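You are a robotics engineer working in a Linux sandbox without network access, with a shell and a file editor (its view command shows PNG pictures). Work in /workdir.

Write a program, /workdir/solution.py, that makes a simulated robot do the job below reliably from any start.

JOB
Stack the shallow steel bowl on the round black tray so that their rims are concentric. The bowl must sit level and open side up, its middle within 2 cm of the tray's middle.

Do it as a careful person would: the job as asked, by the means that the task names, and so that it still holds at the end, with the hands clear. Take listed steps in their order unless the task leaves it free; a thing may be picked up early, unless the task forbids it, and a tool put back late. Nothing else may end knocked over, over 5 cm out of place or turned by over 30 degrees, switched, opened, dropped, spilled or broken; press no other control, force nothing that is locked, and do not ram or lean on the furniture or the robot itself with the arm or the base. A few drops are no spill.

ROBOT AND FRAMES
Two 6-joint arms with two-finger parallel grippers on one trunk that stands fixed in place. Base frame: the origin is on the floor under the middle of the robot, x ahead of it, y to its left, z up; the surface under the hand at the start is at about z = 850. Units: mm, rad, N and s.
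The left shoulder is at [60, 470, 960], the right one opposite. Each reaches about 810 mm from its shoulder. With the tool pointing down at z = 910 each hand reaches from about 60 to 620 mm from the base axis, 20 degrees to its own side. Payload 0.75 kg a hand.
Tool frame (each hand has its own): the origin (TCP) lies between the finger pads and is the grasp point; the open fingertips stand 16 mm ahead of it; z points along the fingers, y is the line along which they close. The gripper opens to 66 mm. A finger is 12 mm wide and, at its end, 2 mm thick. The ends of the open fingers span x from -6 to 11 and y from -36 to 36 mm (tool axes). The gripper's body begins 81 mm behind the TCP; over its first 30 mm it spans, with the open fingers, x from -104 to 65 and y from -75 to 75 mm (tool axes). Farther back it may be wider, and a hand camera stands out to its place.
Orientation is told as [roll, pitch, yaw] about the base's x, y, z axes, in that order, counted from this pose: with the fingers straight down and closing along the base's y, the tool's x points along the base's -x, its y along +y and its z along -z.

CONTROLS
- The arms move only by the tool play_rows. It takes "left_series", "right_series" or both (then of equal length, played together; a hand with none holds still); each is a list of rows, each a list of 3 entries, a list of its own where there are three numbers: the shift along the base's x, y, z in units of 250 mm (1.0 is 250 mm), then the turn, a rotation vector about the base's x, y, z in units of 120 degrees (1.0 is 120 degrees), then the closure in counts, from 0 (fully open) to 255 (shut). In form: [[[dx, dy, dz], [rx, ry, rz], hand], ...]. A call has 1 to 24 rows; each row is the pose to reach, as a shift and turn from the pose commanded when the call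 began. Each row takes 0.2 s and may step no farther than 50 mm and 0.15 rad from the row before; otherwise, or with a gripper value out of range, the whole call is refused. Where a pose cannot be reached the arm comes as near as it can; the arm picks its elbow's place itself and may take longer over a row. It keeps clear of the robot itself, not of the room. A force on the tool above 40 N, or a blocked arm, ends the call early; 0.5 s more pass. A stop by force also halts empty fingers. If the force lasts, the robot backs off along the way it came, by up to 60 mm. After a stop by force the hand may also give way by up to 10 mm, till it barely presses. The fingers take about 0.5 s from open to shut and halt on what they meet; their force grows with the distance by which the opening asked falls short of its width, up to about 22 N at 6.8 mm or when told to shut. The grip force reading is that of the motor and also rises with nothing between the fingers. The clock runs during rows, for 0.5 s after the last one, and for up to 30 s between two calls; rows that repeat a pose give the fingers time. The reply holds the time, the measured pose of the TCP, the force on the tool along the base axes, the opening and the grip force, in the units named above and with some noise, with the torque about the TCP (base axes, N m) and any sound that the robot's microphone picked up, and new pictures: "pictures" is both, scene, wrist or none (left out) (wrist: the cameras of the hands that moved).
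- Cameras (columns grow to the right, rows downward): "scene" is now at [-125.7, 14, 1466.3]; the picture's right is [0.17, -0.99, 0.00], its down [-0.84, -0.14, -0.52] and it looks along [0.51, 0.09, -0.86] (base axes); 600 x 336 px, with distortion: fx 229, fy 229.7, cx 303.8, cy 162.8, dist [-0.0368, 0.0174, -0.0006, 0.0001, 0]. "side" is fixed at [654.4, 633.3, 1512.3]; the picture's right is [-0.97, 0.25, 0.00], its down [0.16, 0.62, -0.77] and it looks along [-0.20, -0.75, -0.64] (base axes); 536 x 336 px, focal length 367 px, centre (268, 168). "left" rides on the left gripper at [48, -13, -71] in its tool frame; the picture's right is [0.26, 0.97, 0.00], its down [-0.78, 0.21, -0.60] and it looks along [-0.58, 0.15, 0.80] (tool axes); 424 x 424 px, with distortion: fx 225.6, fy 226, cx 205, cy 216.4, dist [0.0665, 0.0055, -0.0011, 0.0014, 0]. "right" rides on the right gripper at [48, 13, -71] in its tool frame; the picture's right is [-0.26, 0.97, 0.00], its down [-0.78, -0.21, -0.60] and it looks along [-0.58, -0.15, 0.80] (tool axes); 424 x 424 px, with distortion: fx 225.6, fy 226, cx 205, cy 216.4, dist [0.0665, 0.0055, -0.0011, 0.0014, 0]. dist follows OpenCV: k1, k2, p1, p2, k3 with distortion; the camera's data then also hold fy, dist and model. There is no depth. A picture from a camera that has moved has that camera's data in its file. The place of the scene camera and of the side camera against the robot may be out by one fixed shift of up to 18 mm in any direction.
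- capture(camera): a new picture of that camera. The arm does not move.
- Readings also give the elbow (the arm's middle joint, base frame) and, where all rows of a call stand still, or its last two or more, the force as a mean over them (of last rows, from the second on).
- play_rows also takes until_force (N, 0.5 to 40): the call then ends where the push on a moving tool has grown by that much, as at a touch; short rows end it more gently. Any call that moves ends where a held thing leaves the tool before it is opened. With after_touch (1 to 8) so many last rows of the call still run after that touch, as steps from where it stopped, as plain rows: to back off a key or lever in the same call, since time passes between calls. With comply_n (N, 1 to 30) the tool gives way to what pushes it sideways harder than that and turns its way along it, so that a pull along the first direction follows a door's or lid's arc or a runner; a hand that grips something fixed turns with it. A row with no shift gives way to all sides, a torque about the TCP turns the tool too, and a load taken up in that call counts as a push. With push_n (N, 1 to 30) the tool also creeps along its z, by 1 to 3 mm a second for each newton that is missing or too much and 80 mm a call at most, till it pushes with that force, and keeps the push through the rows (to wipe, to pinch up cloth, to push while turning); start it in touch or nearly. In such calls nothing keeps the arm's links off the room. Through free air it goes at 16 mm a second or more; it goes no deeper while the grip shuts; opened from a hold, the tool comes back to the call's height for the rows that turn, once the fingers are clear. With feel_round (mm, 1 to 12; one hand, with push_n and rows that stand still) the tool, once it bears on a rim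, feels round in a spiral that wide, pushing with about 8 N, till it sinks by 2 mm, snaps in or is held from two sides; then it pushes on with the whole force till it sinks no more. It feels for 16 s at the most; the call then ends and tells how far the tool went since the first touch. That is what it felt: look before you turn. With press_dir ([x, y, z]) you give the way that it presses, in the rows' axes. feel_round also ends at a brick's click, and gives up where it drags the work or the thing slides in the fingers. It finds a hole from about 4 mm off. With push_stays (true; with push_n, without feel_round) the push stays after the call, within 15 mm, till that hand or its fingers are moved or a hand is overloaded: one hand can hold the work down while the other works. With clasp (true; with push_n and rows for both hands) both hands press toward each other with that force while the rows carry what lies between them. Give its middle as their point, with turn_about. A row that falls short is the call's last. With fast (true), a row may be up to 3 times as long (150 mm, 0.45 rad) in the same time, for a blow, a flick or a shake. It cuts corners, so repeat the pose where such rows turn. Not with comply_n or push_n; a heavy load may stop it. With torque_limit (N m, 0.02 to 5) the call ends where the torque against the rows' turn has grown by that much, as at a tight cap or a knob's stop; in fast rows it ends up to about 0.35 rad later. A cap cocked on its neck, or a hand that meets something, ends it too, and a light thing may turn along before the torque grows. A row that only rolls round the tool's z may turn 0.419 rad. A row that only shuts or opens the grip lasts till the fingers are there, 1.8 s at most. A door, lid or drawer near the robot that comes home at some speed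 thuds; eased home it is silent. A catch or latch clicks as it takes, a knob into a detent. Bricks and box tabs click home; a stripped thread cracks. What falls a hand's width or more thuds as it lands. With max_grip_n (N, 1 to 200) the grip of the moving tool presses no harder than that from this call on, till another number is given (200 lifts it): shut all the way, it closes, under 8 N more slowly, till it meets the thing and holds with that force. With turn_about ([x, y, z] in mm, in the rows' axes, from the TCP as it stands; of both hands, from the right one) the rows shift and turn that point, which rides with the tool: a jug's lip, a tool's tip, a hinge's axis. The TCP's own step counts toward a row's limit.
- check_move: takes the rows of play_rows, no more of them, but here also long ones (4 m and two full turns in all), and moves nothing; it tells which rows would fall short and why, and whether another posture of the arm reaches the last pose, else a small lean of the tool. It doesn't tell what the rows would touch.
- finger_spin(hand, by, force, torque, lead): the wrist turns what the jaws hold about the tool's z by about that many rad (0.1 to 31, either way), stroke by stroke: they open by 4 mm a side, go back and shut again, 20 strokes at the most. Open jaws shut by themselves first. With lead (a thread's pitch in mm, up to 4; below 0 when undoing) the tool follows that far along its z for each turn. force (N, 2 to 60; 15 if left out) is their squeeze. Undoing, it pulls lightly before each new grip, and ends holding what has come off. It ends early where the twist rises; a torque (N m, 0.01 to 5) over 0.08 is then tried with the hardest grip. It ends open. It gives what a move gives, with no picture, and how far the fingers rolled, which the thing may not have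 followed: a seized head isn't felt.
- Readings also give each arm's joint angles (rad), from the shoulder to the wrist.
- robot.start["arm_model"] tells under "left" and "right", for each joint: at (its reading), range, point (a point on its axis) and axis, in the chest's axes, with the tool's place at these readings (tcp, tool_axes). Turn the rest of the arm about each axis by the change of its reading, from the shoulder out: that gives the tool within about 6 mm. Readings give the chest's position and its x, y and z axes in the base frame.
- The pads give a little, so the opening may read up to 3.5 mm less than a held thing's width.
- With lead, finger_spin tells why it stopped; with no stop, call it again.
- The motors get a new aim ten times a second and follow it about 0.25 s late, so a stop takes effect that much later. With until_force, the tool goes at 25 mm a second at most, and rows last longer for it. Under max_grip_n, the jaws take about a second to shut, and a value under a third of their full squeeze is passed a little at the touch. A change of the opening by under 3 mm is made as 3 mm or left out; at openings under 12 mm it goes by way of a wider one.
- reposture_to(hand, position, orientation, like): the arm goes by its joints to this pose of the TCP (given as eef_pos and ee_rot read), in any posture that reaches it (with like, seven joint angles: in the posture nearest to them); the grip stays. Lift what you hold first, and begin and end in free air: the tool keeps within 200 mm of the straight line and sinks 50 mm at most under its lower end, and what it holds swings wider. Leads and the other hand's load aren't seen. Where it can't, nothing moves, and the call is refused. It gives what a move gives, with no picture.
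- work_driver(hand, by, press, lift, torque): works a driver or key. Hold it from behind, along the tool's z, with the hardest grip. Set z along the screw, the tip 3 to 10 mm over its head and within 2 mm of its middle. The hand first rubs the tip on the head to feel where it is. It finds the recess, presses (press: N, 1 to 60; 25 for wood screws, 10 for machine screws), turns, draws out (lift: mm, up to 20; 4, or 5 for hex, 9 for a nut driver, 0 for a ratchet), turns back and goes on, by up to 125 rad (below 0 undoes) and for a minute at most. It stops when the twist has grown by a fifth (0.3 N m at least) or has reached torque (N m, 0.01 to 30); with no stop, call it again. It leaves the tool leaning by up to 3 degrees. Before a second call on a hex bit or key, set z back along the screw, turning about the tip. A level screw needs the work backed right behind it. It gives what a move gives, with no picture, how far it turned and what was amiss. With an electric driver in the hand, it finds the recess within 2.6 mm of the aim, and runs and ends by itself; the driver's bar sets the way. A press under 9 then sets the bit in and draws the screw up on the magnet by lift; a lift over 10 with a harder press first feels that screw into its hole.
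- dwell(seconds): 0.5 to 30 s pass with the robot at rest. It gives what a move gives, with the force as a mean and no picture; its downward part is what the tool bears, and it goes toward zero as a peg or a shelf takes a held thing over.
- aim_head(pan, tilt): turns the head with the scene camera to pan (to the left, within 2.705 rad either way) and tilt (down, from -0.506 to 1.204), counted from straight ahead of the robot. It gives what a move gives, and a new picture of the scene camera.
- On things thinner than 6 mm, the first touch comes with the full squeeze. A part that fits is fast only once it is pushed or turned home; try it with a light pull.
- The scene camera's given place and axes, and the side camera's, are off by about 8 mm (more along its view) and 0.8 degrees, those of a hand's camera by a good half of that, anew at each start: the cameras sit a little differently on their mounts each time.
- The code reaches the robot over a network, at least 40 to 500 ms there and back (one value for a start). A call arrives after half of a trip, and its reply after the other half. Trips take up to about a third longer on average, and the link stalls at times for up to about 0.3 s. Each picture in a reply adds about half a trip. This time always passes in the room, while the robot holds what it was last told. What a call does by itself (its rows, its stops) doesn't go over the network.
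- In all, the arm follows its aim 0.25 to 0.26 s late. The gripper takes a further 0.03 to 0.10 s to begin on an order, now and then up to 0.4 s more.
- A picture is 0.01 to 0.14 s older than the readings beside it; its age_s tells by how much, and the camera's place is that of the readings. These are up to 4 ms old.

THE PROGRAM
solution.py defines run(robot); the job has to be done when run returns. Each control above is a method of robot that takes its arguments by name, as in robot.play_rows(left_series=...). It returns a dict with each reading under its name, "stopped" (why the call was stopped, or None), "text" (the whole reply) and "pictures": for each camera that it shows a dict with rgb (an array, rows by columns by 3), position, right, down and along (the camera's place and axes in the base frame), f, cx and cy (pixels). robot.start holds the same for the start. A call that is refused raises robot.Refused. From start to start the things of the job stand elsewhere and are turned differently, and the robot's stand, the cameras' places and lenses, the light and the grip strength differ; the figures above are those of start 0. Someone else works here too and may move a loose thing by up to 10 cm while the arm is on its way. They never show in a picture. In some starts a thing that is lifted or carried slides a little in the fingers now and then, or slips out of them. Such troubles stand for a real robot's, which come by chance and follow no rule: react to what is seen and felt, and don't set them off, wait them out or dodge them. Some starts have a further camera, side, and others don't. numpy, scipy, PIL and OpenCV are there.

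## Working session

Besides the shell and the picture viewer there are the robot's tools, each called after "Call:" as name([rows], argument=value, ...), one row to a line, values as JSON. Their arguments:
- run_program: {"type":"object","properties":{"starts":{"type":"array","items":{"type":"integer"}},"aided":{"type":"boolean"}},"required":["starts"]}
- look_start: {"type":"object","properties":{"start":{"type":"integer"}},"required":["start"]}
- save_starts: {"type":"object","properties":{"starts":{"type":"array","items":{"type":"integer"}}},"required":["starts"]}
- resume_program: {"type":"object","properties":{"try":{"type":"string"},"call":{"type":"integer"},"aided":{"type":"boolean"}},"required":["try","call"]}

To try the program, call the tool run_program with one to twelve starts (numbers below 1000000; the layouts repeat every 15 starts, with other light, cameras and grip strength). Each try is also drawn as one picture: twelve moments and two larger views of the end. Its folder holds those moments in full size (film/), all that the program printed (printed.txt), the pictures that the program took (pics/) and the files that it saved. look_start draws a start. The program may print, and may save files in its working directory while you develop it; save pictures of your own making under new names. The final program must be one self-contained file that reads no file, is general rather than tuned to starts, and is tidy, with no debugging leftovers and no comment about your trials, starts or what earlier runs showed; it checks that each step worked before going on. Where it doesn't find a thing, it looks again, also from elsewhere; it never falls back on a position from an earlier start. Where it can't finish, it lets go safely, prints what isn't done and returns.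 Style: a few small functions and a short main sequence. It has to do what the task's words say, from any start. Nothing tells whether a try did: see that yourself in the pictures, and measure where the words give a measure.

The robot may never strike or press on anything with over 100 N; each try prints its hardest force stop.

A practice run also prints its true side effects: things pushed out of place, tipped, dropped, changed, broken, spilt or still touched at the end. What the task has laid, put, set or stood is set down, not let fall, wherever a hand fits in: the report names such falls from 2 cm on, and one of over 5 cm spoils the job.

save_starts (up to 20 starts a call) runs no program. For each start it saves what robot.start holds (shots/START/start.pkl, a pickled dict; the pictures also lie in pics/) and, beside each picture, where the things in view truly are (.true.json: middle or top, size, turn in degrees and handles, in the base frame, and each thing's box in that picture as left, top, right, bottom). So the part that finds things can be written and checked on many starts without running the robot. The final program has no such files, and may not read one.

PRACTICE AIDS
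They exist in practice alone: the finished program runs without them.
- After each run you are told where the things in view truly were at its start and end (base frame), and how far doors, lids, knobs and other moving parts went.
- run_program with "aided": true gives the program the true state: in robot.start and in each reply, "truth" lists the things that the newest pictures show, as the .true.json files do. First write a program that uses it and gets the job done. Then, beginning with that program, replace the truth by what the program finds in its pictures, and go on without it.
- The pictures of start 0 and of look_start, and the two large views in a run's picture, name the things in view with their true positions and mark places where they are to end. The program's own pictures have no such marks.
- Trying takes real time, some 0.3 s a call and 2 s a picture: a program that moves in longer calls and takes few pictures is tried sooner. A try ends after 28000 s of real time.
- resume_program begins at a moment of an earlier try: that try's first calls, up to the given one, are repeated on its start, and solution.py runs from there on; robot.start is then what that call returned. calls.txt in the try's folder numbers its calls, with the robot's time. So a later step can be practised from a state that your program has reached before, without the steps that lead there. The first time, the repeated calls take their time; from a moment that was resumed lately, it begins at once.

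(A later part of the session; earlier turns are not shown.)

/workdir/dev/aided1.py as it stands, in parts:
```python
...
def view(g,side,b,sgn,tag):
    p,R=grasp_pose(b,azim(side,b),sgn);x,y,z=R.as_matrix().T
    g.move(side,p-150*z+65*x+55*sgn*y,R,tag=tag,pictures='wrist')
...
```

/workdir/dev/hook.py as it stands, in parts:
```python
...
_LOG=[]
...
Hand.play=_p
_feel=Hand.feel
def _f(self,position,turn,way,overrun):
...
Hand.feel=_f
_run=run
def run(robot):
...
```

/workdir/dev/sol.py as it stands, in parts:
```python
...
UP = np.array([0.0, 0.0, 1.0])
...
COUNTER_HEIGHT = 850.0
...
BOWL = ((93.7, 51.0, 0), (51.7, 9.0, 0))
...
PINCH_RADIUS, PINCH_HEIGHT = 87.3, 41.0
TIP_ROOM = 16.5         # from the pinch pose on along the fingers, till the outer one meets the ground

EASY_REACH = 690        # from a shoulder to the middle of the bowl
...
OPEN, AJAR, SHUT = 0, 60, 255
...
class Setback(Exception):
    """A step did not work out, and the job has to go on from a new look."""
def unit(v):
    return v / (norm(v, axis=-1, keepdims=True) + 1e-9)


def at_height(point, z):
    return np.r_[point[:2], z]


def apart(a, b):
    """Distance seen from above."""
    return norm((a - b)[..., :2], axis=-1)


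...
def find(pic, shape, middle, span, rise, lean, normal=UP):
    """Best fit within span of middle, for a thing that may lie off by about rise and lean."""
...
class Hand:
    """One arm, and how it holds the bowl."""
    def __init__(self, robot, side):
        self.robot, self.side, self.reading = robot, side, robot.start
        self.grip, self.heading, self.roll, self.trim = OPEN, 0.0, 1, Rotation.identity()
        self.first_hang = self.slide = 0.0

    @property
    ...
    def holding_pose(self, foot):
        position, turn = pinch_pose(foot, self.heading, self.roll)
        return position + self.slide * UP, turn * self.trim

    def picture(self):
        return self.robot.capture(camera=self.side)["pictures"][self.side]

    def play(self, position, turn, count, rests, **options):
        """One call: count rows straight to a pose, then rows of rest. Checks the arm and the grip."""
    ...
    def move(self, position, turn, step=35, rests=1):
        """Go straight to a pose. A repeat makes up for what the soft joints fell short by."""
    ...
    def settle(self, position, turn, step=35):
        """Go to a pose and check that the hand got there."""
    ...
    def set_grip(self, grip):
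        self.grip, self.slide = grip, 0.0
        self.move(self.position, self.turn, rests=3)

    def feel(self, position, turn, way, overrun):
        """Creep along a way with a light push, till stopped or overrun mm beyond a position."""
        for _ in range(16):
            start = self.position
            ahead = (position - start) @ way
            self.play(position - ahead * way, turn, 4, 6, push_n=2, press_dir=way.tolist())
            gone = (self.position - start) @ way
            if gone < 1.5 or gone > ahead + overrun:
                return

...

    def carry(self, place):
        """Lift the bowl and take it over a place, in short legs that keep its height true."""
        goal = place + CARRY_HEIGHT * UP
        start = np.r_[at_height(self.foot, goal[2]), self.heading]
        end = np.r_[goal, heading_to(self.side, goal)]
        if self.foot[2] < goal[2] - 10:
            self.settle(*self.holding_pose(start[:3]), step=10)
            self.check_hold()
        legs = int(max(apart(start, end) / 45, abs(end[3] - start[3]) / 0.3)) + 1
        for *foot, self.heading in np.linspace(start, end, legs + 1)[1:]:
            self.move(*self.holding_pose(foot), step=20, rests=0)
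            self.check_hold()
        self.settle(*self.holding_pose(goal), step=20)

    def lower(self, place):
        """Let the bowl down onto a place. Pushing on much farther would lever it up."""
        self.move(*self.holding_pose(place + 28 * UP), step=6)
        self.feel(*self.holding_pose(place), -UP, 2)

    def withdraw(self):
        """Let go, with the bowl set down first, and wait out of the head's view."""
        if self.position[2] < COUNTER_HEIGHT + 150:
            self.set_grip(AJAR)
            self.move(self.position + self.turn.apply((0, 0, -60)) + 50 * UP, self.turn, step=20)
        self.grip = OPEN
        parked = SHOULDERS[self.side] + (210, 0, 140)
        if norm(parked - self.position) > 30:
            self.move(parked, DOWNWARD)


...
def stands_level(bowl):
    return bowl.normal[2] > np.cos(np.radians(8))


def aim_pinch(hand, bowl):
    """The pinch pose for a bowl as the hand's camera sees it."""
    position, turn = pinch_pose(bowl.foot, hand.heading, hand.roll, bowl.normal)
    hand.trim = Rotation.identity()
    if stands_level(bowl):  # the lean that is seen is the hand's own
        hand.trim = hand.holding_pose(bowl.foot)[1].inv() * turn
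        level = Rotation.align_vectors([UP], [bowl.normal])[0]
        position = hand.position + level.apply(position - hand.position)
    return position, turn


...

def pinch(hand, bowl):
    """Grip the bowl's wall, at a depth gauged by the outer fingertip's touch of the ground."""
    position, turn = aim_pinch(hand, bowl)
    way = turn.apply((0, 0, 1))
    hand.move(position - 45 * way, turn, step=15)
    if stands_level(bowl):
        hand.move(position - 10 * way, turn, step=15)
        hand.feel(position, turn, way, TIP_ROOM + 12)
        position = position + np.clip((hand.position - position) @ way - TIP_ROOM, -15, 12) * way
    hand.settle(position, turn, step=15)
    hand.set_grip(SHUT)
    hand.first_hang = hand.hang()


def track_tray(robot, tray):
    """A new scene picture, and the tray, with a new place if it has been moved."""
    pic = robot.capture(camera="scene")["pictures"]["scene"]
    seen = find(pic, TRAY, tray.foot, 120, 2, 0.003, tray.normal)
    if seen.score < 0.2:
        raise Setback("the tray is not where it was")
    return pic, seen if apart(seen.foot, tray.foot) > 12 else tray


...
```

```bash
cd /workdir && cp dev/sol.py dev/sol_v2.py && python - <<'EOF'
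s=open('dev/sol.py').read()
def rep(a,b):
    global s
    assert s.count(a)==1,(s.count(a),a)
    s=s.replace(a,b)
rep("TIP_ROOM = 16.5         # from the pinch pose on along the fingers, till the outer one meets the ground\n","")
rep("        self.first_hang = self.slide = 0.0\n","        self.slide, self.view, self.first_floor, self.floor = 0.0, None, None, None\n")
a=s.index("    def feel(self"); b=s.index("    def carry(self")
s=s[:a]+'''    def note_hold(self, bowl):
        """Remember where the floor of the freshly gripped bowl lies in the hand's view."""
        self.view = self.picture()
        self.first_floor = self.floor = find(self.view, BOWL[1:], bowl.foot, 20, 10, 0.03, bowl.normal)

    def check_hold(self):
        """Follow the bowl's floor in the hand's view, to tell how far it has slid down."""
        pic, (foot, normal, _) = {**self.view, "rgb": self.picture()["rgb"]}, self.floor
        kept = find(pic, BOWL[1:], foot, 3, 3, 0.01, normal)
        slid = find(pic, BOWL[1:], foot - 18 * normal, 20, 15, 0.1, normal)
        self.floor = slid if slid.score > kept.score + 0.08 and apart(slid.foot, foot) < 25 else kept
        self.slide = np.clip((self.first_floor.foot - self.floor.foot) @ normal, 0, 25)
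        if self.slide > 13:
            raise Setback("the bowl has slid in the fingers")

'''+s[b:]
a=s.index("    def lower(self"); b=s.index("    def withdraw(self")
s=s[:a]+'''    def lower(self, place):
        """Let the bowl down with a light push till it bears. Going on farther would lever it up."""
        position, turn = self.holding_pose(place)
        self.move(position + 28 * UP, turn, step=6)
        heights = [np.inf, np.inf, self.position[2]]
        for _ in range(16):
            self.play(at_height(position, heights[-1]), turn, 4, 6, push_n=2, press_dir=[0, 0, -1])
            heights.append(self.position[2])
            if heights[-1] < position[2] - 2 or np.ptp(heights[-3:]) < 2:
                return

'''+s[b:]
rep('''    if stands_level(bowl):  # the lean that is seen is the hand's own
        hand.trim = hand.holding_pose(bowl.foot)[1].inv() * turn
        level = Rotation.align_vectors([UP], [bowl.normal])[0]
        position = hand.position + level.apply(position - hand.position)
''','''    if stands_level(bowl):  # the lean that is seen is the hand's own, and the depth is known
        hand.trim = hand.holding_pose(bowl.foot)[1].inv() * turn
        level = Rotation.align_vectors([UP], [bowl.normal])[0]
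        position, way = hand.position + level.apply(position - hand.position), turn.apply((0, 0, 1))
        position += way * np.clip((COUNTER_HEIGHT + PINCH_HEIGHT - position[2]) / way[2], -22, 22)
''')
a=s.index("def pinch(hand, bowl):"); b=s.index("def track_tray")
s=s[:a]+'''def pinch(hand, bowl):
    """Slip the fingers over the bowl's wall and grip it."""
    position, turn = aim_pinch(hand, bowl)
    hand.move(position + turn.apply((0, 0, -45)), turn, step=15)
    hand.settle(position, turn, step=12)
    hand.set_grip(SHUT)
    hand.note_hold(bowl)


'''+s[b:]
s=s.replace("heights = [np.inf, np.inf, self.position[2]]","heights = [np.inf, self.position[2]]")
open('dev/sol.py','w').write(s)

h=open('dev/hook.py').read()
a=h.index("_feel=Hand.feel"); b=h.index("_run=run")
h=h[:a]+'''_lower=Hand.lower
def _f(self,place):
    _lower(self,place)
    _LOG.append(f"   FELT {self.side} lower beyond {(self.holding_pose(place)[0]-self.position)[2]:.1f}")
Hand.lower=_f
'''+h[b:]
open('dev/hook.py','w').write(h)
EOF
cat dev/sol.py dev/hook.py > solution.py && python -c "import solution" && sed -n '/^class Hand/,/^def track_tray/p' dev/sol.py
```

```text
class Hand:
    """One arm, and how it holds the bowl."""

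    def __init__(self, robot, side):
        self.robot, self.side, self.reading = robot, side, robot.start
        self.grip, self.heading, self.roll, self.trim = OPEN, 0.0, 1, Rotation.identity()
        self.slide, self.view, self.first_floor, self.floor = 0.0, None, None, None

    @property
    def position(self):
        return np.array(self.reading[self.side + "_eef_pos"])

    @property
    def turn(self):
        return Rotation.from_euler("xyz", self.reading[self.side + "_ee_rot"]) * DOWNWARD

    @property
    def gap(self):
        return self.reading[self.side + "_finger_gap"]

    @property
    def holds(self):
        return self.grip == SHUT and 1.0 < self.gap < 12.0

    @property
    def foot(self):
        """Where the foot of the held bowl is."""
        return self.position - self.holding_pose(np.zeros(3))[0]

    def holding_pose(self, foot):
        position, turn = pinch_pose(foot, self.heading, self.roll)
        return position + self.slide * UP, turn * self.trim

    def picture(self):
        return self.robot.capture(camera=self.side)["pictures"][self.side]

    def play(self, position, turn, count, rests, **options):
        """One call: count rows straight to a pose, then rows of rest. Checks the arm and the grip."""
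        shift = (position - self.position) / 250
        spin = (turn * self.turn.inv()).as_rotvec() / np.radians(120)
        parts = np.minimum(np.arange(1, count + rests + 1) / count, 1)
        rows = [[(part * shift).tolist(), (part * spin).tolist(), self.grip] for part in parts]
        self.reading = self.robot.play_rows(**{self.side + "_series": rows}, **options)
        stopped = self.reading["stopped"]
        if self.grip == SHUT and self.gap > 5:  # the fingers have yet to come to rest
            self.reading = self.robot.dwell(seconds=1)
        if self.grip == SHUT and not self.holds:
            raise Setback("the bowl is not in the fingers")
        if stopped:
            raise Setback(f"the {self.side} arm was stopped: {stopped}")

    def move(self, position, turn, step=35, rests=1):
        """Go straight to a pose. A repeat makes up for what the soft joints fell short by."""
        shift, spin = position - self.position, (turn * self.turn.inv()).as_rotvec()
        count = int(max(norm(shift) / step, norm(spin) / 0.13)) + 1
        if count + rests <= 24:
            return self.play(position, turn, count, rests)
        self.move(self.position + shift / 2, Rotation.from_rotvec(spin / 2) * self.turn, step, 0)
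        self.move(position, turn, step, rests)

    def settle(self, position, turn, step=35):
        """Go to a pose and check that the hand got there."""
        for _ in range(3):
            self.move(position, turn, step)
            if norm(position - self.position) < 3.5:
                break
        if norm(position - self.position) > 12:
            raise Setback(f"the {self.side} hand fell short of its aim")

    def set_grip(self, grip):
        self.grip, self.slide = grip, 0.0
        self.move(self.position, self.turn, rests=3)

    def note_hold(self, bowl):
        """Remember where the floor of the freshly gripped bowl lies in the hand's view."""
        self.view = self.picture()
        self.first_floor = self.floor = find(self.view, BOWL[1:], bowl.foot, 20, 10, 0.03, bowl.normal)

    def check_hold(self):
        """Follow the bowl's floor in the hand's view, to tell how far it has slid down."""
        pic, (foot, normal, _) = {**self.view, "rgb": self.picture()["rgb"]}, self.floor
        kept = find(pic, BOWL[1:], foot, 3, 3, 0.01, normal)
        slid = find(pic, BOWL[1:], foot - 18 * normal, 20, 15, 0.1, normal)
        self.floor = slid if slid.score > kept.score + 0.08 and apart(slid.foot, foot) < 25 else kept
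        self.slide = np.clip((self.first_floor.foot - self.floor.foot) @ normal, 0, 25)
        if self.slide > 13:
            raise Setback("the bowl has slid in the fingers")

    def carry(self, place):
        """Lift the bowl and take it over a place, in short legs that keep its height true."""
        goal = place + CARRY_HEIGHT * UP
        start = np.r_[at_height(self.foot, goal[2]), self.heading]
        end = np.r_[goal, heading_to(self.side, goal)]
        if self.foot[2] < goal[2] - 10:
            self.settle(*self.holding_pose(start[:3]), step=10)
            self.check_hold()
        legs = int(max(apart(start, end) / 45, abs(end[3] - start[3]) / 0.3)) + 1
        for *foot, self.heading in np.linspace(start, end, legs + 1)[1:]:
            self.move(*self.holding_pose(foot), step=20, rests=0)
            self.check_hold()
        self.settle(*self.holding_pose(goal), step=20)

    def lower(self, place):
        """Let the bowl down with a light push till it bears. Going on farther would lever it up."""
        position, turn = self.holding_pose(place)
        self.move(position + 28 * UP, turn, step=6)
        heights = [np.inf, self.position[2]]
        for _ in range(16):
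            self.play(at_height(position, heights[-1]), turn, 4, 6, push_n=2, press_dir=[0, 0, -1])
            heights.append(self.position[2])
            if heights[-1] < position[2] - 2 or np.ptp(heights[-3:]) < 2:
                return

    def withdraw(self):
        """Let go, with the bowl set down first, and wait out of the head's view."""
        if self.position[2] < COUNTER_HEIGHT + 150:
            self.set_grip(AJAR)
            self.move(self.position + self.turn.apply((0, 0, -60)) + 50 * UP, self.turn, step=20)
        self.grip = OPEN
        parked = SHOULDERS[self.side] + (210, 0, 140)
        if norm(parked - self.position) > 30:
            self.move(parked, DOWNWARD)


# ---------------------------------------------------------------- the job

def stands_level(bowl):
    return bowl.normal[2] > np.cos(np.radians(8))


def aim_pinch(hand, bowl):
    """The pinch pose for a bowl as the hand's camera sees it."""
    position, turn = pinch_pose(bowl.foot, hand.heading, hand.roll, bowl.normal)
    hand.trim = Rotation.identity()
    if stands_level(bowl):  # the lean that is seen is the hand's own, and the depth is known
        hand.trim = hand.holding_pose(bowl.foot)[1].inv() * turn
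        level = Rotation.align_vectors([UP], [bowl.normal])[0]
        position, way = hand.position + level.apply(position - hand.position), turn.apply((0, 0, 1))
        position += way * np.clip((COUNTER_HEIGHT + PINCH_HEIGHT - position[2]) / way[2], -22, 22)
    return position, turn


def approach(hand, scene):
    """Look at the bowl from above, then from just short of its rim until two looks agree."""
    hand.heading, hand.roll = choose_pinch(scene, hand.side)
    guess = at_height(scene.bowl.foot, COUNTER_HEIGHT)
    expected, turn = pinch_pose(guess, hand.heading, hand.roll)
    hand.move(expected + turn.apply((65, 55 * hand.roll, -150)), turn, rests=2)
    pic = hand.picture()
    bowl = find(pic, BOWL, guess, 70, 15, 0.07)
    if bowl.score < 0.4:
        bowl = find(pic, BOWL, guess + 10 * UP, 70, 15, 0.22)
    hand.grip = AJAR
    for least_score in (0.3, 0.17, 0.17):
        if bowl.score < least_score or apart(bowl.foot, guess) > 60:
            break
        position, turn = aim_pinch(hand, bowl)
        hand.settle(position + turn.apply((0, 0, -60)), turn)
        before, bowl = bowl, find(hand.picture(), BOWL, bowl.foot, 30, 6, 0.02, bowl.normal)
        if bowl.score > 0.17 and apart(bowl.foot, before.foot) < 8:
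            return bowl
    raise Setback("the bowl is not where it was")


def pinch(hand, bowl):
    """Slip the fingers over the bowl's wall and grip it."""
    position, turn = aim_pinch(hand, bowl)
    hand.move(position + turn.apply((0, 0, -45)), turn, step=15)
    hand.settle(position, turn, step=12)
    hand.set_grip(SHUT)
    hand.note_hold(bowl)


def track_tray(robot, tray):
```

Call:
run_program(starts=[100,116,6,102,115,113], aided=true)

```text
start 100: the program ran to its end; ended at 128 s after 85 calls; force stops 0; side effects: none; picture: runs/010_start100/film.png
truly, at the start (base frame, mm): garnish bowl middle [424.0, -279.0, 876.0], turned -103.0 degrees; round tray middle [669.0, 118.0, 862.0], turned 165.0 degrees; shaker lid middle [630.0, -400.0, 1004.0], turned -90.0 degrees; shaker tin middle [630.0, -400.0, 920.0], turned -90.0 degrees; bar power switch middle [203.0, -280.0, 673.0], turned to 90.0 degrees (shut 0.0, open 90.0)
truly, at the end (base frame, mm): garnish bowl middle [676.0, 119.0, 880.0], turned -65.0 degrees; round tray middle [669.0, 118.0, 862.0], turned 165.0 degrees; shaker lid middle [630.0, -400.0, 1004.0], turned -90.0 degrees; shaker tin middle [630.0, -400.0, 920.0], turned -90.0 degrees; sponge middle [590.0, -570.0, 866.0]
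truly, parts that move: bar power switch turns from 0 (shut) to 90 (open) degrees: 90 at the start, 90 to 90 on the way, 90 at the end; gantry curacao push bar slides from 0 (shut) to 12 (open) mm: -0 at the start, -0 to -0 on the way, -0 at the end; gantry whisky push bar slides from 0 (shut) to 12 (open) mm: -0 at the start, -0 to -0 on the way, -0 at the end
The bowl is 468 mm from the tray's middle.
The bowl is 304 mm from the tray's middle.
The bowl is 7 mm from the tray's middle.
Done: the bowl stands level in the middle of the tray.

start 116: the program ran to its end; ended at 186 s after 122 calls; force stops 0; side effects: none; picture: runs/010_start116/film.png
truly, at the start (base frame, mm): garnish bowl middle [624.0, -170.0, 876.0], turned 2.0 degrees; round tray middle [544.0, 254.0, 862.0], turned -81.0 degrees; jigger middle [540.0, -680.0, 894.0], turned -90.0 degrees; plastic cup middle [570.0, -830.0, 887.0], turned -10.0 degrees; plastic cup middle [515.0, -910.0, 887.0], turned 30.0 degrees; sponge middle [540.0, -520.0, 866.0]; plastic cup middle [680.0, -750.0, 887.0], turned 70.0 degrees; plastic cup middle [650.0, -940.0, 887.0], turned -50.0 degrees; shaker lid middle [580.0, -350.0, 1004.0], turned -90.0 degrees; shaker tin middle [580.0, -350.0, 920.0], turned -90.0 degrees
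truly, at the end (base frame, mm): garnish bowl middle [545.0, 253.0, 880.0], turned 80.0 degrees; round tray middle [544.0, 254.0, 862.0], turned -81.0 degrees; shaker lid middle [580.0, -350.0, 1004.0], turned -90.0 degrees; sponge middle [540.0, -520.0, 866.0]; shaker tin middle [580.0, -350.0, 920.0], turned -90.0 degrees; jigger middle [540.0, -680.0, 894.0], turned -90.0 degrees
truly, parts that move: lime cordial pump slides from 0 (shut) to 18 (open) mm: -0 at the start, -0 to -0 on the way, -0 at the end; sugar syrup pump slides from 0 (shut) to 18 (open) mm: -0 at the start, -0 to -0 on the way, -0 at the end
The bowl is 432 mm from the tray's middle.
The bowl is 308 mm from the tray's middle.
Looking again: the bowl has slid in the fingers.
The bowl is 314 mm from the tray's middle.
The bowl is 4 mm from the tray's middle.
Done: the bowl stands level in the middle of the tray.

start 6: the program ran to its end; ended at 168 s after 105 calls; force stops 0; side effects: none; picture: runs/010_start6/film.png
truly, at the start (base frame, mm): garnish bowl middle [389.0, -159.0, 876.0], turned -174.0 degrees; round tray middle [453.0, 280.0, 862.0], turned 12.0 degrees; coaster middle [679.0, -100.0, 853.0], turned -90.0 degrees
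truly, at the end (base frame, mm): garnish bowl middle [454.0, 277.0, 880.0], turned -142.0 degrees; round tray middle [453.0, 280.0, 862.0], turned 12.0 degrees; shaker lid middle [630.0, -400.0, 1004.0], turned -90.0 degrees; shaker tin middle [630.0, -400.0, 920.0], turned -90.0 degrees; sponge middle [590.0, -570.0, 866.0]
truly, parts that move: bar power switch turns from 0 (shut) to 90 (open) degrees: 90 at the start, 90 to 90 on the way, 90 at the end
The bowl is 441 mm from the tray's middle.
The bowl is 315 mm from the tray's middle.
Looking again: the bowl has slid in the fingers.
The bowl is 327 mm from the tray's middle.
The bowl is 3 mm from the tray's middle.
Done: the bowl stands level in the middle of the tray.

start 102: the program ran to its end; ended at 145 s after 98 calls; force stops 0; side effects: none; picture: runs/010_start102/film.png
truly, at the start (base frame, mm): garnish bowl middle [426.0, -230.0, 876.0], turned -34.0 degrees; round tray middle [514.0, 240.0, 862.0], turned -156.0 degrees; coaster middle [660.0, -190.0, 853.0], turned -90.0 degrees
truly, at the end (base frame, mm): garnish bowl middle [517.0, 241.0, 880.0], turned 32.0 degrees; round tray middle [514.0, 240.0, 862.0], turned -156.0 degrees; shaker lid middle [580.0, -450.0, 1004.0], turned -90.0 degrees; shaker tin middle [580.0, -450.0, 920.0], turned -90.0 degrees; sponge middle [540.0, -620.0, 866.0]
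The bowl is 476 mm from the tray's middle.
Looking again: the bowl is not where it was.
The bowl is 455 mm from the tray's middle.
The bowl is 291 mm from the tray's middle.
The bowl is 2 mm from the tray's middle.
Done: the bowl stands level in the middle of the tray.

start 115: the program ran to its end; ended at 160 s after 100 calls; force stops 0; side effects: none; picture: runs/010_start115/film.png
truly, at the start (base frame, mm): garnish bowl middle [424.0, -279.0, 876.0], turned -103.0 degrees; round tray middle [669.0, 118.0, 862.0], turned 165.0 degrees; shaker lid middle [630.0, -400.0, 1004.0], turned -90.0 degrees; shaker tin middle [630.0, -400.0, 920.0], turned -90.0 degrees; coaster middle [710.0, -224.0, 853.0], turned -90.0 degrees
truly, at the end (base frame, mm): garnish bowl middle [668.0, 120.0, 880.0], turned -65.0 degrees; round tray middle [669.0, 118.0, 862.0], turned 165.0 degrees; shaker lid middle [630.0, -400.0, 1004.0], turned -90.0 degrees; shaker tin middle [630.0, -400.0, 920.0], turned -90.0 degrees; sponge middle [590.0, -570.0, 866.0]
truly, parts that move: bar power switch turns from 0 (shut) to 90 (open) degrees: 90 at the start, 90 to 90 on the way, 90 at the end; gantry curacao push bar slides from 0 (shut) to 12 (open) mm: -0 at the start, -0 to -0 on the way, -0 at the end; gantry whisky push bar slides from 0 (shut) to 12 (open) mm: -0 at the start, -0 to -0 on the way, -0 at the end
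The bowl is 469 mm from the tray's middle.
The bowl is 307 mm from the tray's middle.
The bowl is 1 mm from the tray's middle.
Done: the bowl stands level in the middle of the tray.

start 113: the program ran to its end; ended at 134 s after 84 calls; force stops 0; side effects: none; picture: runs/010_start113/film.png
truly, at the start (base frame, mm): garnish bowl middle [409.0, -223.0, 876.0], turned -19.0 degrees; round tray middle [514.0, 190.0, 862.0], turned -52.0 degrees; shaker lid middle [630.0, -350.0, 1004.0], turned -90.0 degrees; shaker tin middle [630.0, -350.0, 920.0], turned -90.0 degrees; bar power switch middle [203.0, -230.0, 673.0], turned to 90.0 degrees (shut 0.0, open 90.0); coaster middle [710.0, -196.0, 853.0], turned -90.0 degrees
truly, at the end (base frame, mm): garnish bowl middle [511.0, 190.0, 880.0], turned 7.0 degrees; round tray middle [514.0, 190.0, 862.0], turned -52.0 degrees; shaker lid middle [630.0, -350.0, 1004.0], turned -90.0 degrees; sponge middle [590.0, -520.0, 866.0]; shaker tin middle [630.0, -350.0, 920.0], turned -90.0 degrees; jigger middle [590.0, -680.0, 894.0], turned -90.0 degrees
truly, parts that move: bar power switch turns from 0 (shut) to 90 (open) degrees: 90 at the start, 90 to 90 on the way, 90 at the end
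The bowl is 424 mm from the tray's middle.
The bowl is 289 mm from the tray's middle.
The bowl is 4 mm from the tray's middle.
Done: the bowl stands level in the middle of the tray.
```

```bash
cd /workdir && for d in runs/010_*; do echo "== $d"; grep -A1 "set_grip\|FELT" $d/log.txt | grep "set_grip\|FELT\|disc" | cut -c1-175; grep '!!' $d/log.txt | cut -c1-300; done
```

```text
== runs/010_start100
  20.1 r _p<set_grip                at [ 352. -327.  889.] err [-0.2  0.3 -0.4] 0.2deg F [-0.1, 0.8, 7.9] gap 2.4 slide 0 TRUE [427.0, -283.0, 877.0] low -1.0 tilt 1
   FELT right lower beyond -0.2
  61.3 r _p<set_grip                at [346. -95. 891.] err [-0.4 -0.2 -2.8] 0.5deg F [0.7, 2.5, 6.7] gap 50.7 slide 0 TRUE [402.0, -25.0, 876.0] low 0.0 tilt 0
  82.5 l _p<set_grip                at [357.  40. 891.] err [ 0.7 -0.1 -0.5] 0.1deg F [-7.6, 10.8, -0.2] gap 2.4 slide 0 TRUE [401.0, -36.0, 877.0] low -2.0 tilt 1
   FELT left lower beyond -1.0
 121.2 l _p<set_grip                at [602. 169. 896.] err [ 0.6 -0.1  0. ] 0.1deg F [11.8, -6.2, 3.0] gap 50.7 slide 0 TRUE [676.0, 119.0, 880.0] low 4.0 tilt 0
== runs/010_start102
  18.1 r _p<set_grip                at [ 339. -283.  944.] err [ 0.  -0.3 -0.5] 0.0deg F [0.8, -1.7, 6.2] gap 50.1 slide 0 TRUE [501.0, -219.0, 876.0] low 0.0 tilt 0
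  38.5 r _p<set_grip                at [ 432. -250.  891.] err [0.5 0.1 0. ] 0.3deg F [-9.1, -5.9, 3.6] gap 2.5 slide 0 TRUE [508.0, -213.0, 877.0] low -1.0 tilt 1
   FELT right lower beyond -0.7
  74.3 r _p<set_grip                at [293. -69. 902.] err [-0.1  0.4  0.2] 0.2deg F [-0.7, -1.1, -1.4] gap 50.4 slide 0 TRUE [343.0, 3.0, 876.0] low 0.0 tilt 0
  95.8 l _p<set_grip                at [296.  70. 890.] err [ 0.8 -1.8  1.8] 0.3deg F [-2.8, 4.9, 2.0] gap 3.5 slide 0 TRUE [346.0, 3.0, 876.0] low -1.0 tilt 1
   FELT left lower beyond -2.0
 139.5 l _p<set_grip                at [437. 275. 895.] err [ 0.2 -0.1  0.2] 0.5deg F [0.0, -0.9, 1.6] gap 50.4 slide 0 TRUE [517.0, 241.0, 880.0] low 4.0 tilt 0
== runs/010_start113
  21.5 r _p<set_grip                at [ 340. -280.  891.] err [0.3 1.9 0.1] 0.8deg F [3.0, 2.4, 5.5] gap 2.3 slide 0 TRUE [414.0, -234.0, 877.0] low -1.0 tilt 1
   FELT right lower beyond 2.3
  55.2 r _p<set_grip                at [ 314. -125.  888.] err [-0.6 -0.4 -1.9] 0.4deg F [-3.2, -4.3, 1.4] gap 50.2 slide 0 TRUE [374.0, -61.0, 876.0] low 0.0 tilt 0
  80.8 l _p<set_grip                at [332.   4. 892.] err [ 1.7 -1.7  1.5] 0.8deg F [-5.8, 8.8, 1.1] gap 2.5 slide 0 TRUE [366.0, -73.0, 876.0] low 0.0 tilt 0
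   FELT left lower beyond 1.3
 127.4 l _p<set_grip                at [444. 244. 887.] err [-0.8  1.1 -4.5] 0.9deg F [-5.4, 3.0, 2.1] gap 50.4 slide 0 TRUE [511.0, 190.0, 880.0] low 4.0 tilt 0
== runs/010_start115
  20.8 r _p<set_grip                at [ 347. -331.  888.] err [-0.5  0.3 -0.6] 0.3deg F [-0.2, -2.4, 5.9] gap 2.3 slide 0 TRUE [423.0, -288.0, 878.0] low -3.0 tilt 3
   FELT right lower beyond -0.1
  60.2 r _p<set_grip                at [342. -87. 882.] err [ 0.  -1.7 -5.6] 0.9deg F [-5.2, -5.1, 2.4] gap 50.8 slide 0 TRUE [394.0, -15.0, 876.0] low 0.0 tilt 0
  83.2 l _p<set_grip                at [346.  52. 892.] err [ 0.5 -0.3  0.3] 0.3deg F [-5.1, 7.2, 2.4] gap 2.3 slide 0 TRUE [388.0, -25.0, 878.0] low -3.0 tilt 2
   FELT left lower beyond 0.5
   FELT left lower beyond 0.8
 152.9 l _p<set_grip                at [595. 170. 896.] err [0.2 0.  0.2] 0.1deg F [2.9, -1.8, 1.3] gap 50.5 slide 0 TRUE [668.0, 120.0, 880.0] low 4.0 tilt 0
== runs/010_start116
  22.3 r _p<set_grip                at [ 552. -200.  891.] err [ 1.3 -0.1  0. ] 0.3deg F [-13.4, -7.8, 1.3] gap 2.3 slide 0 TRUE [630.0, -160.0, 877.0] low -3.0 tilt 2
   FELT right lower beyond -0.7
  64.7 r _p<set_grip                at [299. -68. 895.] err [-1.2 -0.8 -2.5] 0.9deg F [-3.1, -3.5, 2.4] gap 50.4 slide 0 TRUE [336.0, 18.0, 876.0] low 0.0 tilt 0
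  87.6 l _p<set_grip                at [290.  92. 890.] err [1.1 0.  0.2] 0.1deg F [-6.3, 8.8, 1.1] gap 3.6 slide 0 TRUE [335.0, 15.0, 877.0] low -1.0 tilt 1
   FELT left lower beyond -0.4
 113.3 l _p<set_grip                at [291.  89. 903.] err [-0.3  0.2 -1.6] 0.3deg F [-0.7, 1.7, 4.3] gap 50.1 slide 0 TRUE [344.0, 7.0, 876.0] low 0.0 tilt 0
 138.4 l _p<set_grip                at [297.  80. 891.] err [ 1.3 -0.4  0.9] 0.4deg F [-7.9, 10.4, 0.6] gap 3.6 slide 0 TRUE [343.0, 3.0, 877.0] low -1.0 tilt 1
   FELT left lower beyond -2.3
 180.2 l _p<set_grip                at [460. 291. 896.] err [-2.   0.4 -2.5] 0.8deg F [-1.9, 1.5, 3.9] gap 50.6 slide 0 TRUE [545.0, 253.0, 880.0] low 4.0 tilt 0
== runs/010_start6
  20.9 r _p<set_grip                at [ 323. -220.  890.] err [-0.1  0.  -0.3] 0.4deg F [-0.6, 2.2, 6.2] gap 2.5 slide 0 TRUE [389.0, -163.0, 878.0] low -3.0 tilt 2
   FELT right lower beyond 2.0
  48.0 r _p<set_grip                at [ 335. -100.  888.] err [-0.1 -0.2 -0.6] 0.2deg F [2.5, 1.4, 6.2] gap 50.9 slide 0 TRUE [389.0, -32.0, 876.0] low 0.0 tilt 0
  69.5 l _p<set_grip                at [354.  55. 891.] err [ 0.9 -0.8  1.8] 0.1deg F [-9.7, 13.3, -0.1] gap 3.3 slide 0 TRUE [386.0, -34.0, 876.0] low -1.0 tilt 1
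   FELT left lower beyond 2.8
  92.1 l _p<set_grip                at [355.  53. 903.] err [-0.6  0.3 -1.9] 0.5deg F [-1.3, 0.8, 2.7] gap 50.0 slide 0 TRUE [388.0, -43.0, 876.0] low 0.0 tilt 0
 114.8 l _p<set_grip                at [357.  42. 891.] err [ 0.9 -1.1  0.9] 0.4deg F [-5.0, 8.1, 1.4] gap 2.5 slide 0 TRUE [388.0, -46.0, 876.0] low -1.0 tilt 1
   FELT left lower beyond -0.5
 162.3 l _p<set_grip                at [381. 330. 891.] err [-0.4  0.1 -2.8] 0.3deg F [2.6, -0.9, 7.6] gap 50.7 slide 0 TRUE [454.0, 277.0, 880.0] low 4.0 tilt 0
```

View /workdir/runs/010_start116/film.png

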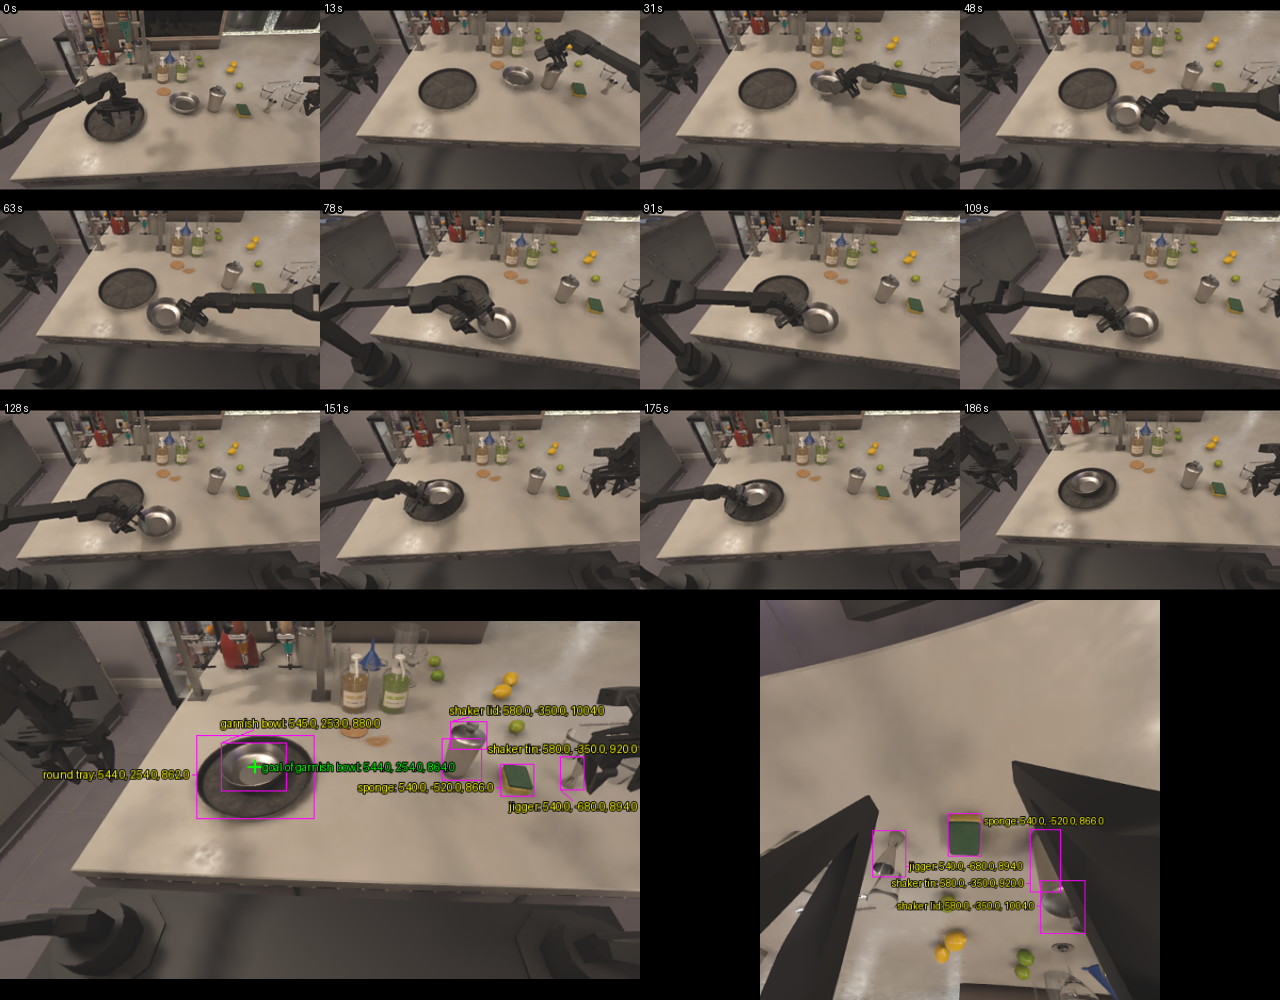

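```bash
cd /workdir && cat > dev/x_rim.py <<'EOF'

# ---- experiment: leave the bowl on the tray's rim
_sot=set_on_tray
_n=[0]
_dir=[]
def set_on_tray(hand, scene, bias):
    k=_n[0]; _n[0]+=1
    rs=(135,165,200)
    if not _dir: _dir.append(unit(at_height(hand.foot-bias-scene.tray.foot,0)))
    if k<len(rs):
        place=scene.tray.foot+bias+rs[k]*_dir[0]
        _LOG.append(f"######## leave on rim {rs[k]}")
        print("leave on rim",rs[k])
        hand.carry(place); hand.lower(place+20*UP)
        return
    _sot(hand,scene,bias)
EOF
cat dev/sol.py dev/hook.py dev/x_rim.py > solution.py && python -c "import solution"
```

```text
(no output)
```

Call:
run_program(starts=[0,2,5,8], aided=true)

```text
start 0: the program ran to its end; ended at 355 s after 192 calls; force stops 0; side effects: none; picture: runs/011_start0/film.png
truly, at the start (base frame, mm): garnish bowl middle [390.0, -253.0, 876.0], turned -101.0 degrees; round tray middle [561.0, 117.0, 862.0], turned 20.0 degrees; shaker lid middle [580.0, -400.0, 1004.0], turned -90.0 degrees; shaker tin middle [580.0, -400.0, 920.0], turned -90.0 degrees; coaster middle [660.0, -219.0, 853.0], turned -90.0 degrees
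truly, at the end (base frame, mm): garnish bowl middle [560.0, 120.0, 880.0], turned -74.0 degrees; round tray middle [561.0, 117.0, 862.0], turned 20.0 degrees; shaker lid middle [580.0, -400.0, 1004.0], turned -90.0 degrees; shaker tin middle [580.0, -400.0, 920.0], turned -90.0 degrees; sponge middle [540.0, -570.0, 866.0]; jigger middle [540.0, -730.0, 894.0], turned -90.0 degrees
truly, parts that move: gantry curacao push bar slides from 0 (shut) to 12 (open) mm: -0 at the start, -0 to -0 on the way, -0 at the end; gantry whisky push bar slides from 0 (shut) to 12 (open) mm: -0 at the start, -0 to -0 on the way, -0 at the end
The bowl is 406 mm from the tray's middle.
The bowl is 279 mm from the tray's middle.
leave on rim 135
The bowl is 130 mm from the tray's middle.
leave on rim 165
The bowl is 183 mm from the tray's middle.
leave on rim 200
The bowl is 218 mm from the tray's middle.
The bowl is 2 mm from the tray's middle.
Done: the bowl stands level in the middle of the tray.

start 2: the program ran to its end; ended at 377 s after 238 calls; force stops 0; side effects: none; picture: runs/011_start2/film.png
truly, at the start (base frame, mm): garnish bowl middle [412.0, -85.0, 876.0], turned 140.0 degrees; round tray middle [465.0, 409.0, 862.0], turned 132.0 degrees; coaster middle [660.0, -13.0, 853.0], turned -90.0 degrees
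truly, at the end (base frame, mm): garnish bowl middle [462.0, 410.0, 880.0], turned 155.0 degrees; round tray middle [465.0, 409.0, 862.0], turned 132.0 degrees; shaker lid middle [580.0, -400.0, 1004.0], turned -90.0 degrees; shaker tin middle [580.0, -400.0, 920.0], turned -90.0 degrees; sponge middle [540.0, -570.0, 866.0]; jigger middle [540.0, -730.0, 894.0], turned -90.0 degrees
The bowl is 496 mm from the tray's middle.
leave on rim 135
The bowl is 128 mm from the tray's middle.
leave on rim 165
The bowl is 185 mm from the tray's middle.
leave on rim 200
The bowl is 204 mm from the tray's middle.
Looking again: the bowl has slid in the fingers.
The bowl is 236 mm from the tray's middle.
The bowl is 29 mm from the tray's middle.
The bowl is 2 mm from the tray's middle.
Done: the bowl stands level in the middle of the tray.

start 5: the program ran to its end; ended at 257 s after 167 calls; force stops 0; side effects: none; picture: runs/011_start5/film.png
truly, at the start (base frame, mm): garnish bowl middle [389.0, -28.0, 876.0], turned 14.0 degrees; round tray middle [540.0, 315.0, 862.0], turned 169.0 degrees; coaster middle [660.0, 19.0, 853.0], turned -90.0 degrees
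truly, at the end (base frame, mm): garnish bowl middle [542.0, 311.0, 880.0], turned 76.0 degrees; round tray middle [544.0, 310.0, 862.0], turned 170.0 degrees; shaker lid middle [580.0, -450.0, 1004.0], turned -90.0 degrees; shaker tin middle [580.0, -450.0, 920.0], turned -90.0 degrees; sponge middle [540.0, -620.0, 866.0]
The bowl is 372 mm from the tray's middle.
leave on rim 135
The bowl is 135 mm from the tray's middle.
leave on rim 165
The bowl is 151 mm from the tray's middle.
leave on rim 200
The bowl is 212 mm from the tray's middle.
The bowl is 1 mm from the tray's middle.
Done: the bowl stands level in the middle of the tray.

start 8: the program ran to its end; ended at 274 s after 188 calls; force stops 0; side effects: none; picture: runs/011_start8/film.png
truly, at the start (base frame, mm): garnish bowl middle [409.0, -223.0, 876.0], turned -19.0 degrees; round tray middle [514.0, 190.0, 862.0], turned -52.0 degrees; shaker lid middle [630.0, -350.0, 1004.0], turned -90.0 degrees; shaker tin middle [630.0, -350.0, 920.0], turned -90.0 degrees; bar power switch middle [203.0, -230.0, 673.0], turned to 90.0 degrees (shut 0.0, open 90.0)
truly, at the end (base frame, mm): garnish bowl middle [509.0, 188.0, 880.0], turned 6.0 degrees; round tray middle [513.0, 190.0, 862.0], turned -52.0 degrees; shaker lid middle [630.0, -350.0, 1004.0], turned -90.0 degrees; sponge middle [590.0, -520.0, 866.0]; shaker tin middle [630.0, -350.0, 920.0], turned -90.0 degrees
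truly, parts that move: bar power switch turns from 0 (shut) to 90 (open) degrees: 90 at the start, 90 to 90 on the way, 90 at the end
The bowl is 425 mm from the tray's middle.
The bowl is 276 mm from the tray's middle.
leave on rim 135
The bowl is 134 mm from the tray's middle.
leave on rim 165
The bowl is 181 mm from the tray's middle.
leave on rim 200
The bowl is 219 mm from the tray's middle.
The bowl is 2 mm from the tray's middle.
Done: the bowl stands level in the middle of the tray.
```

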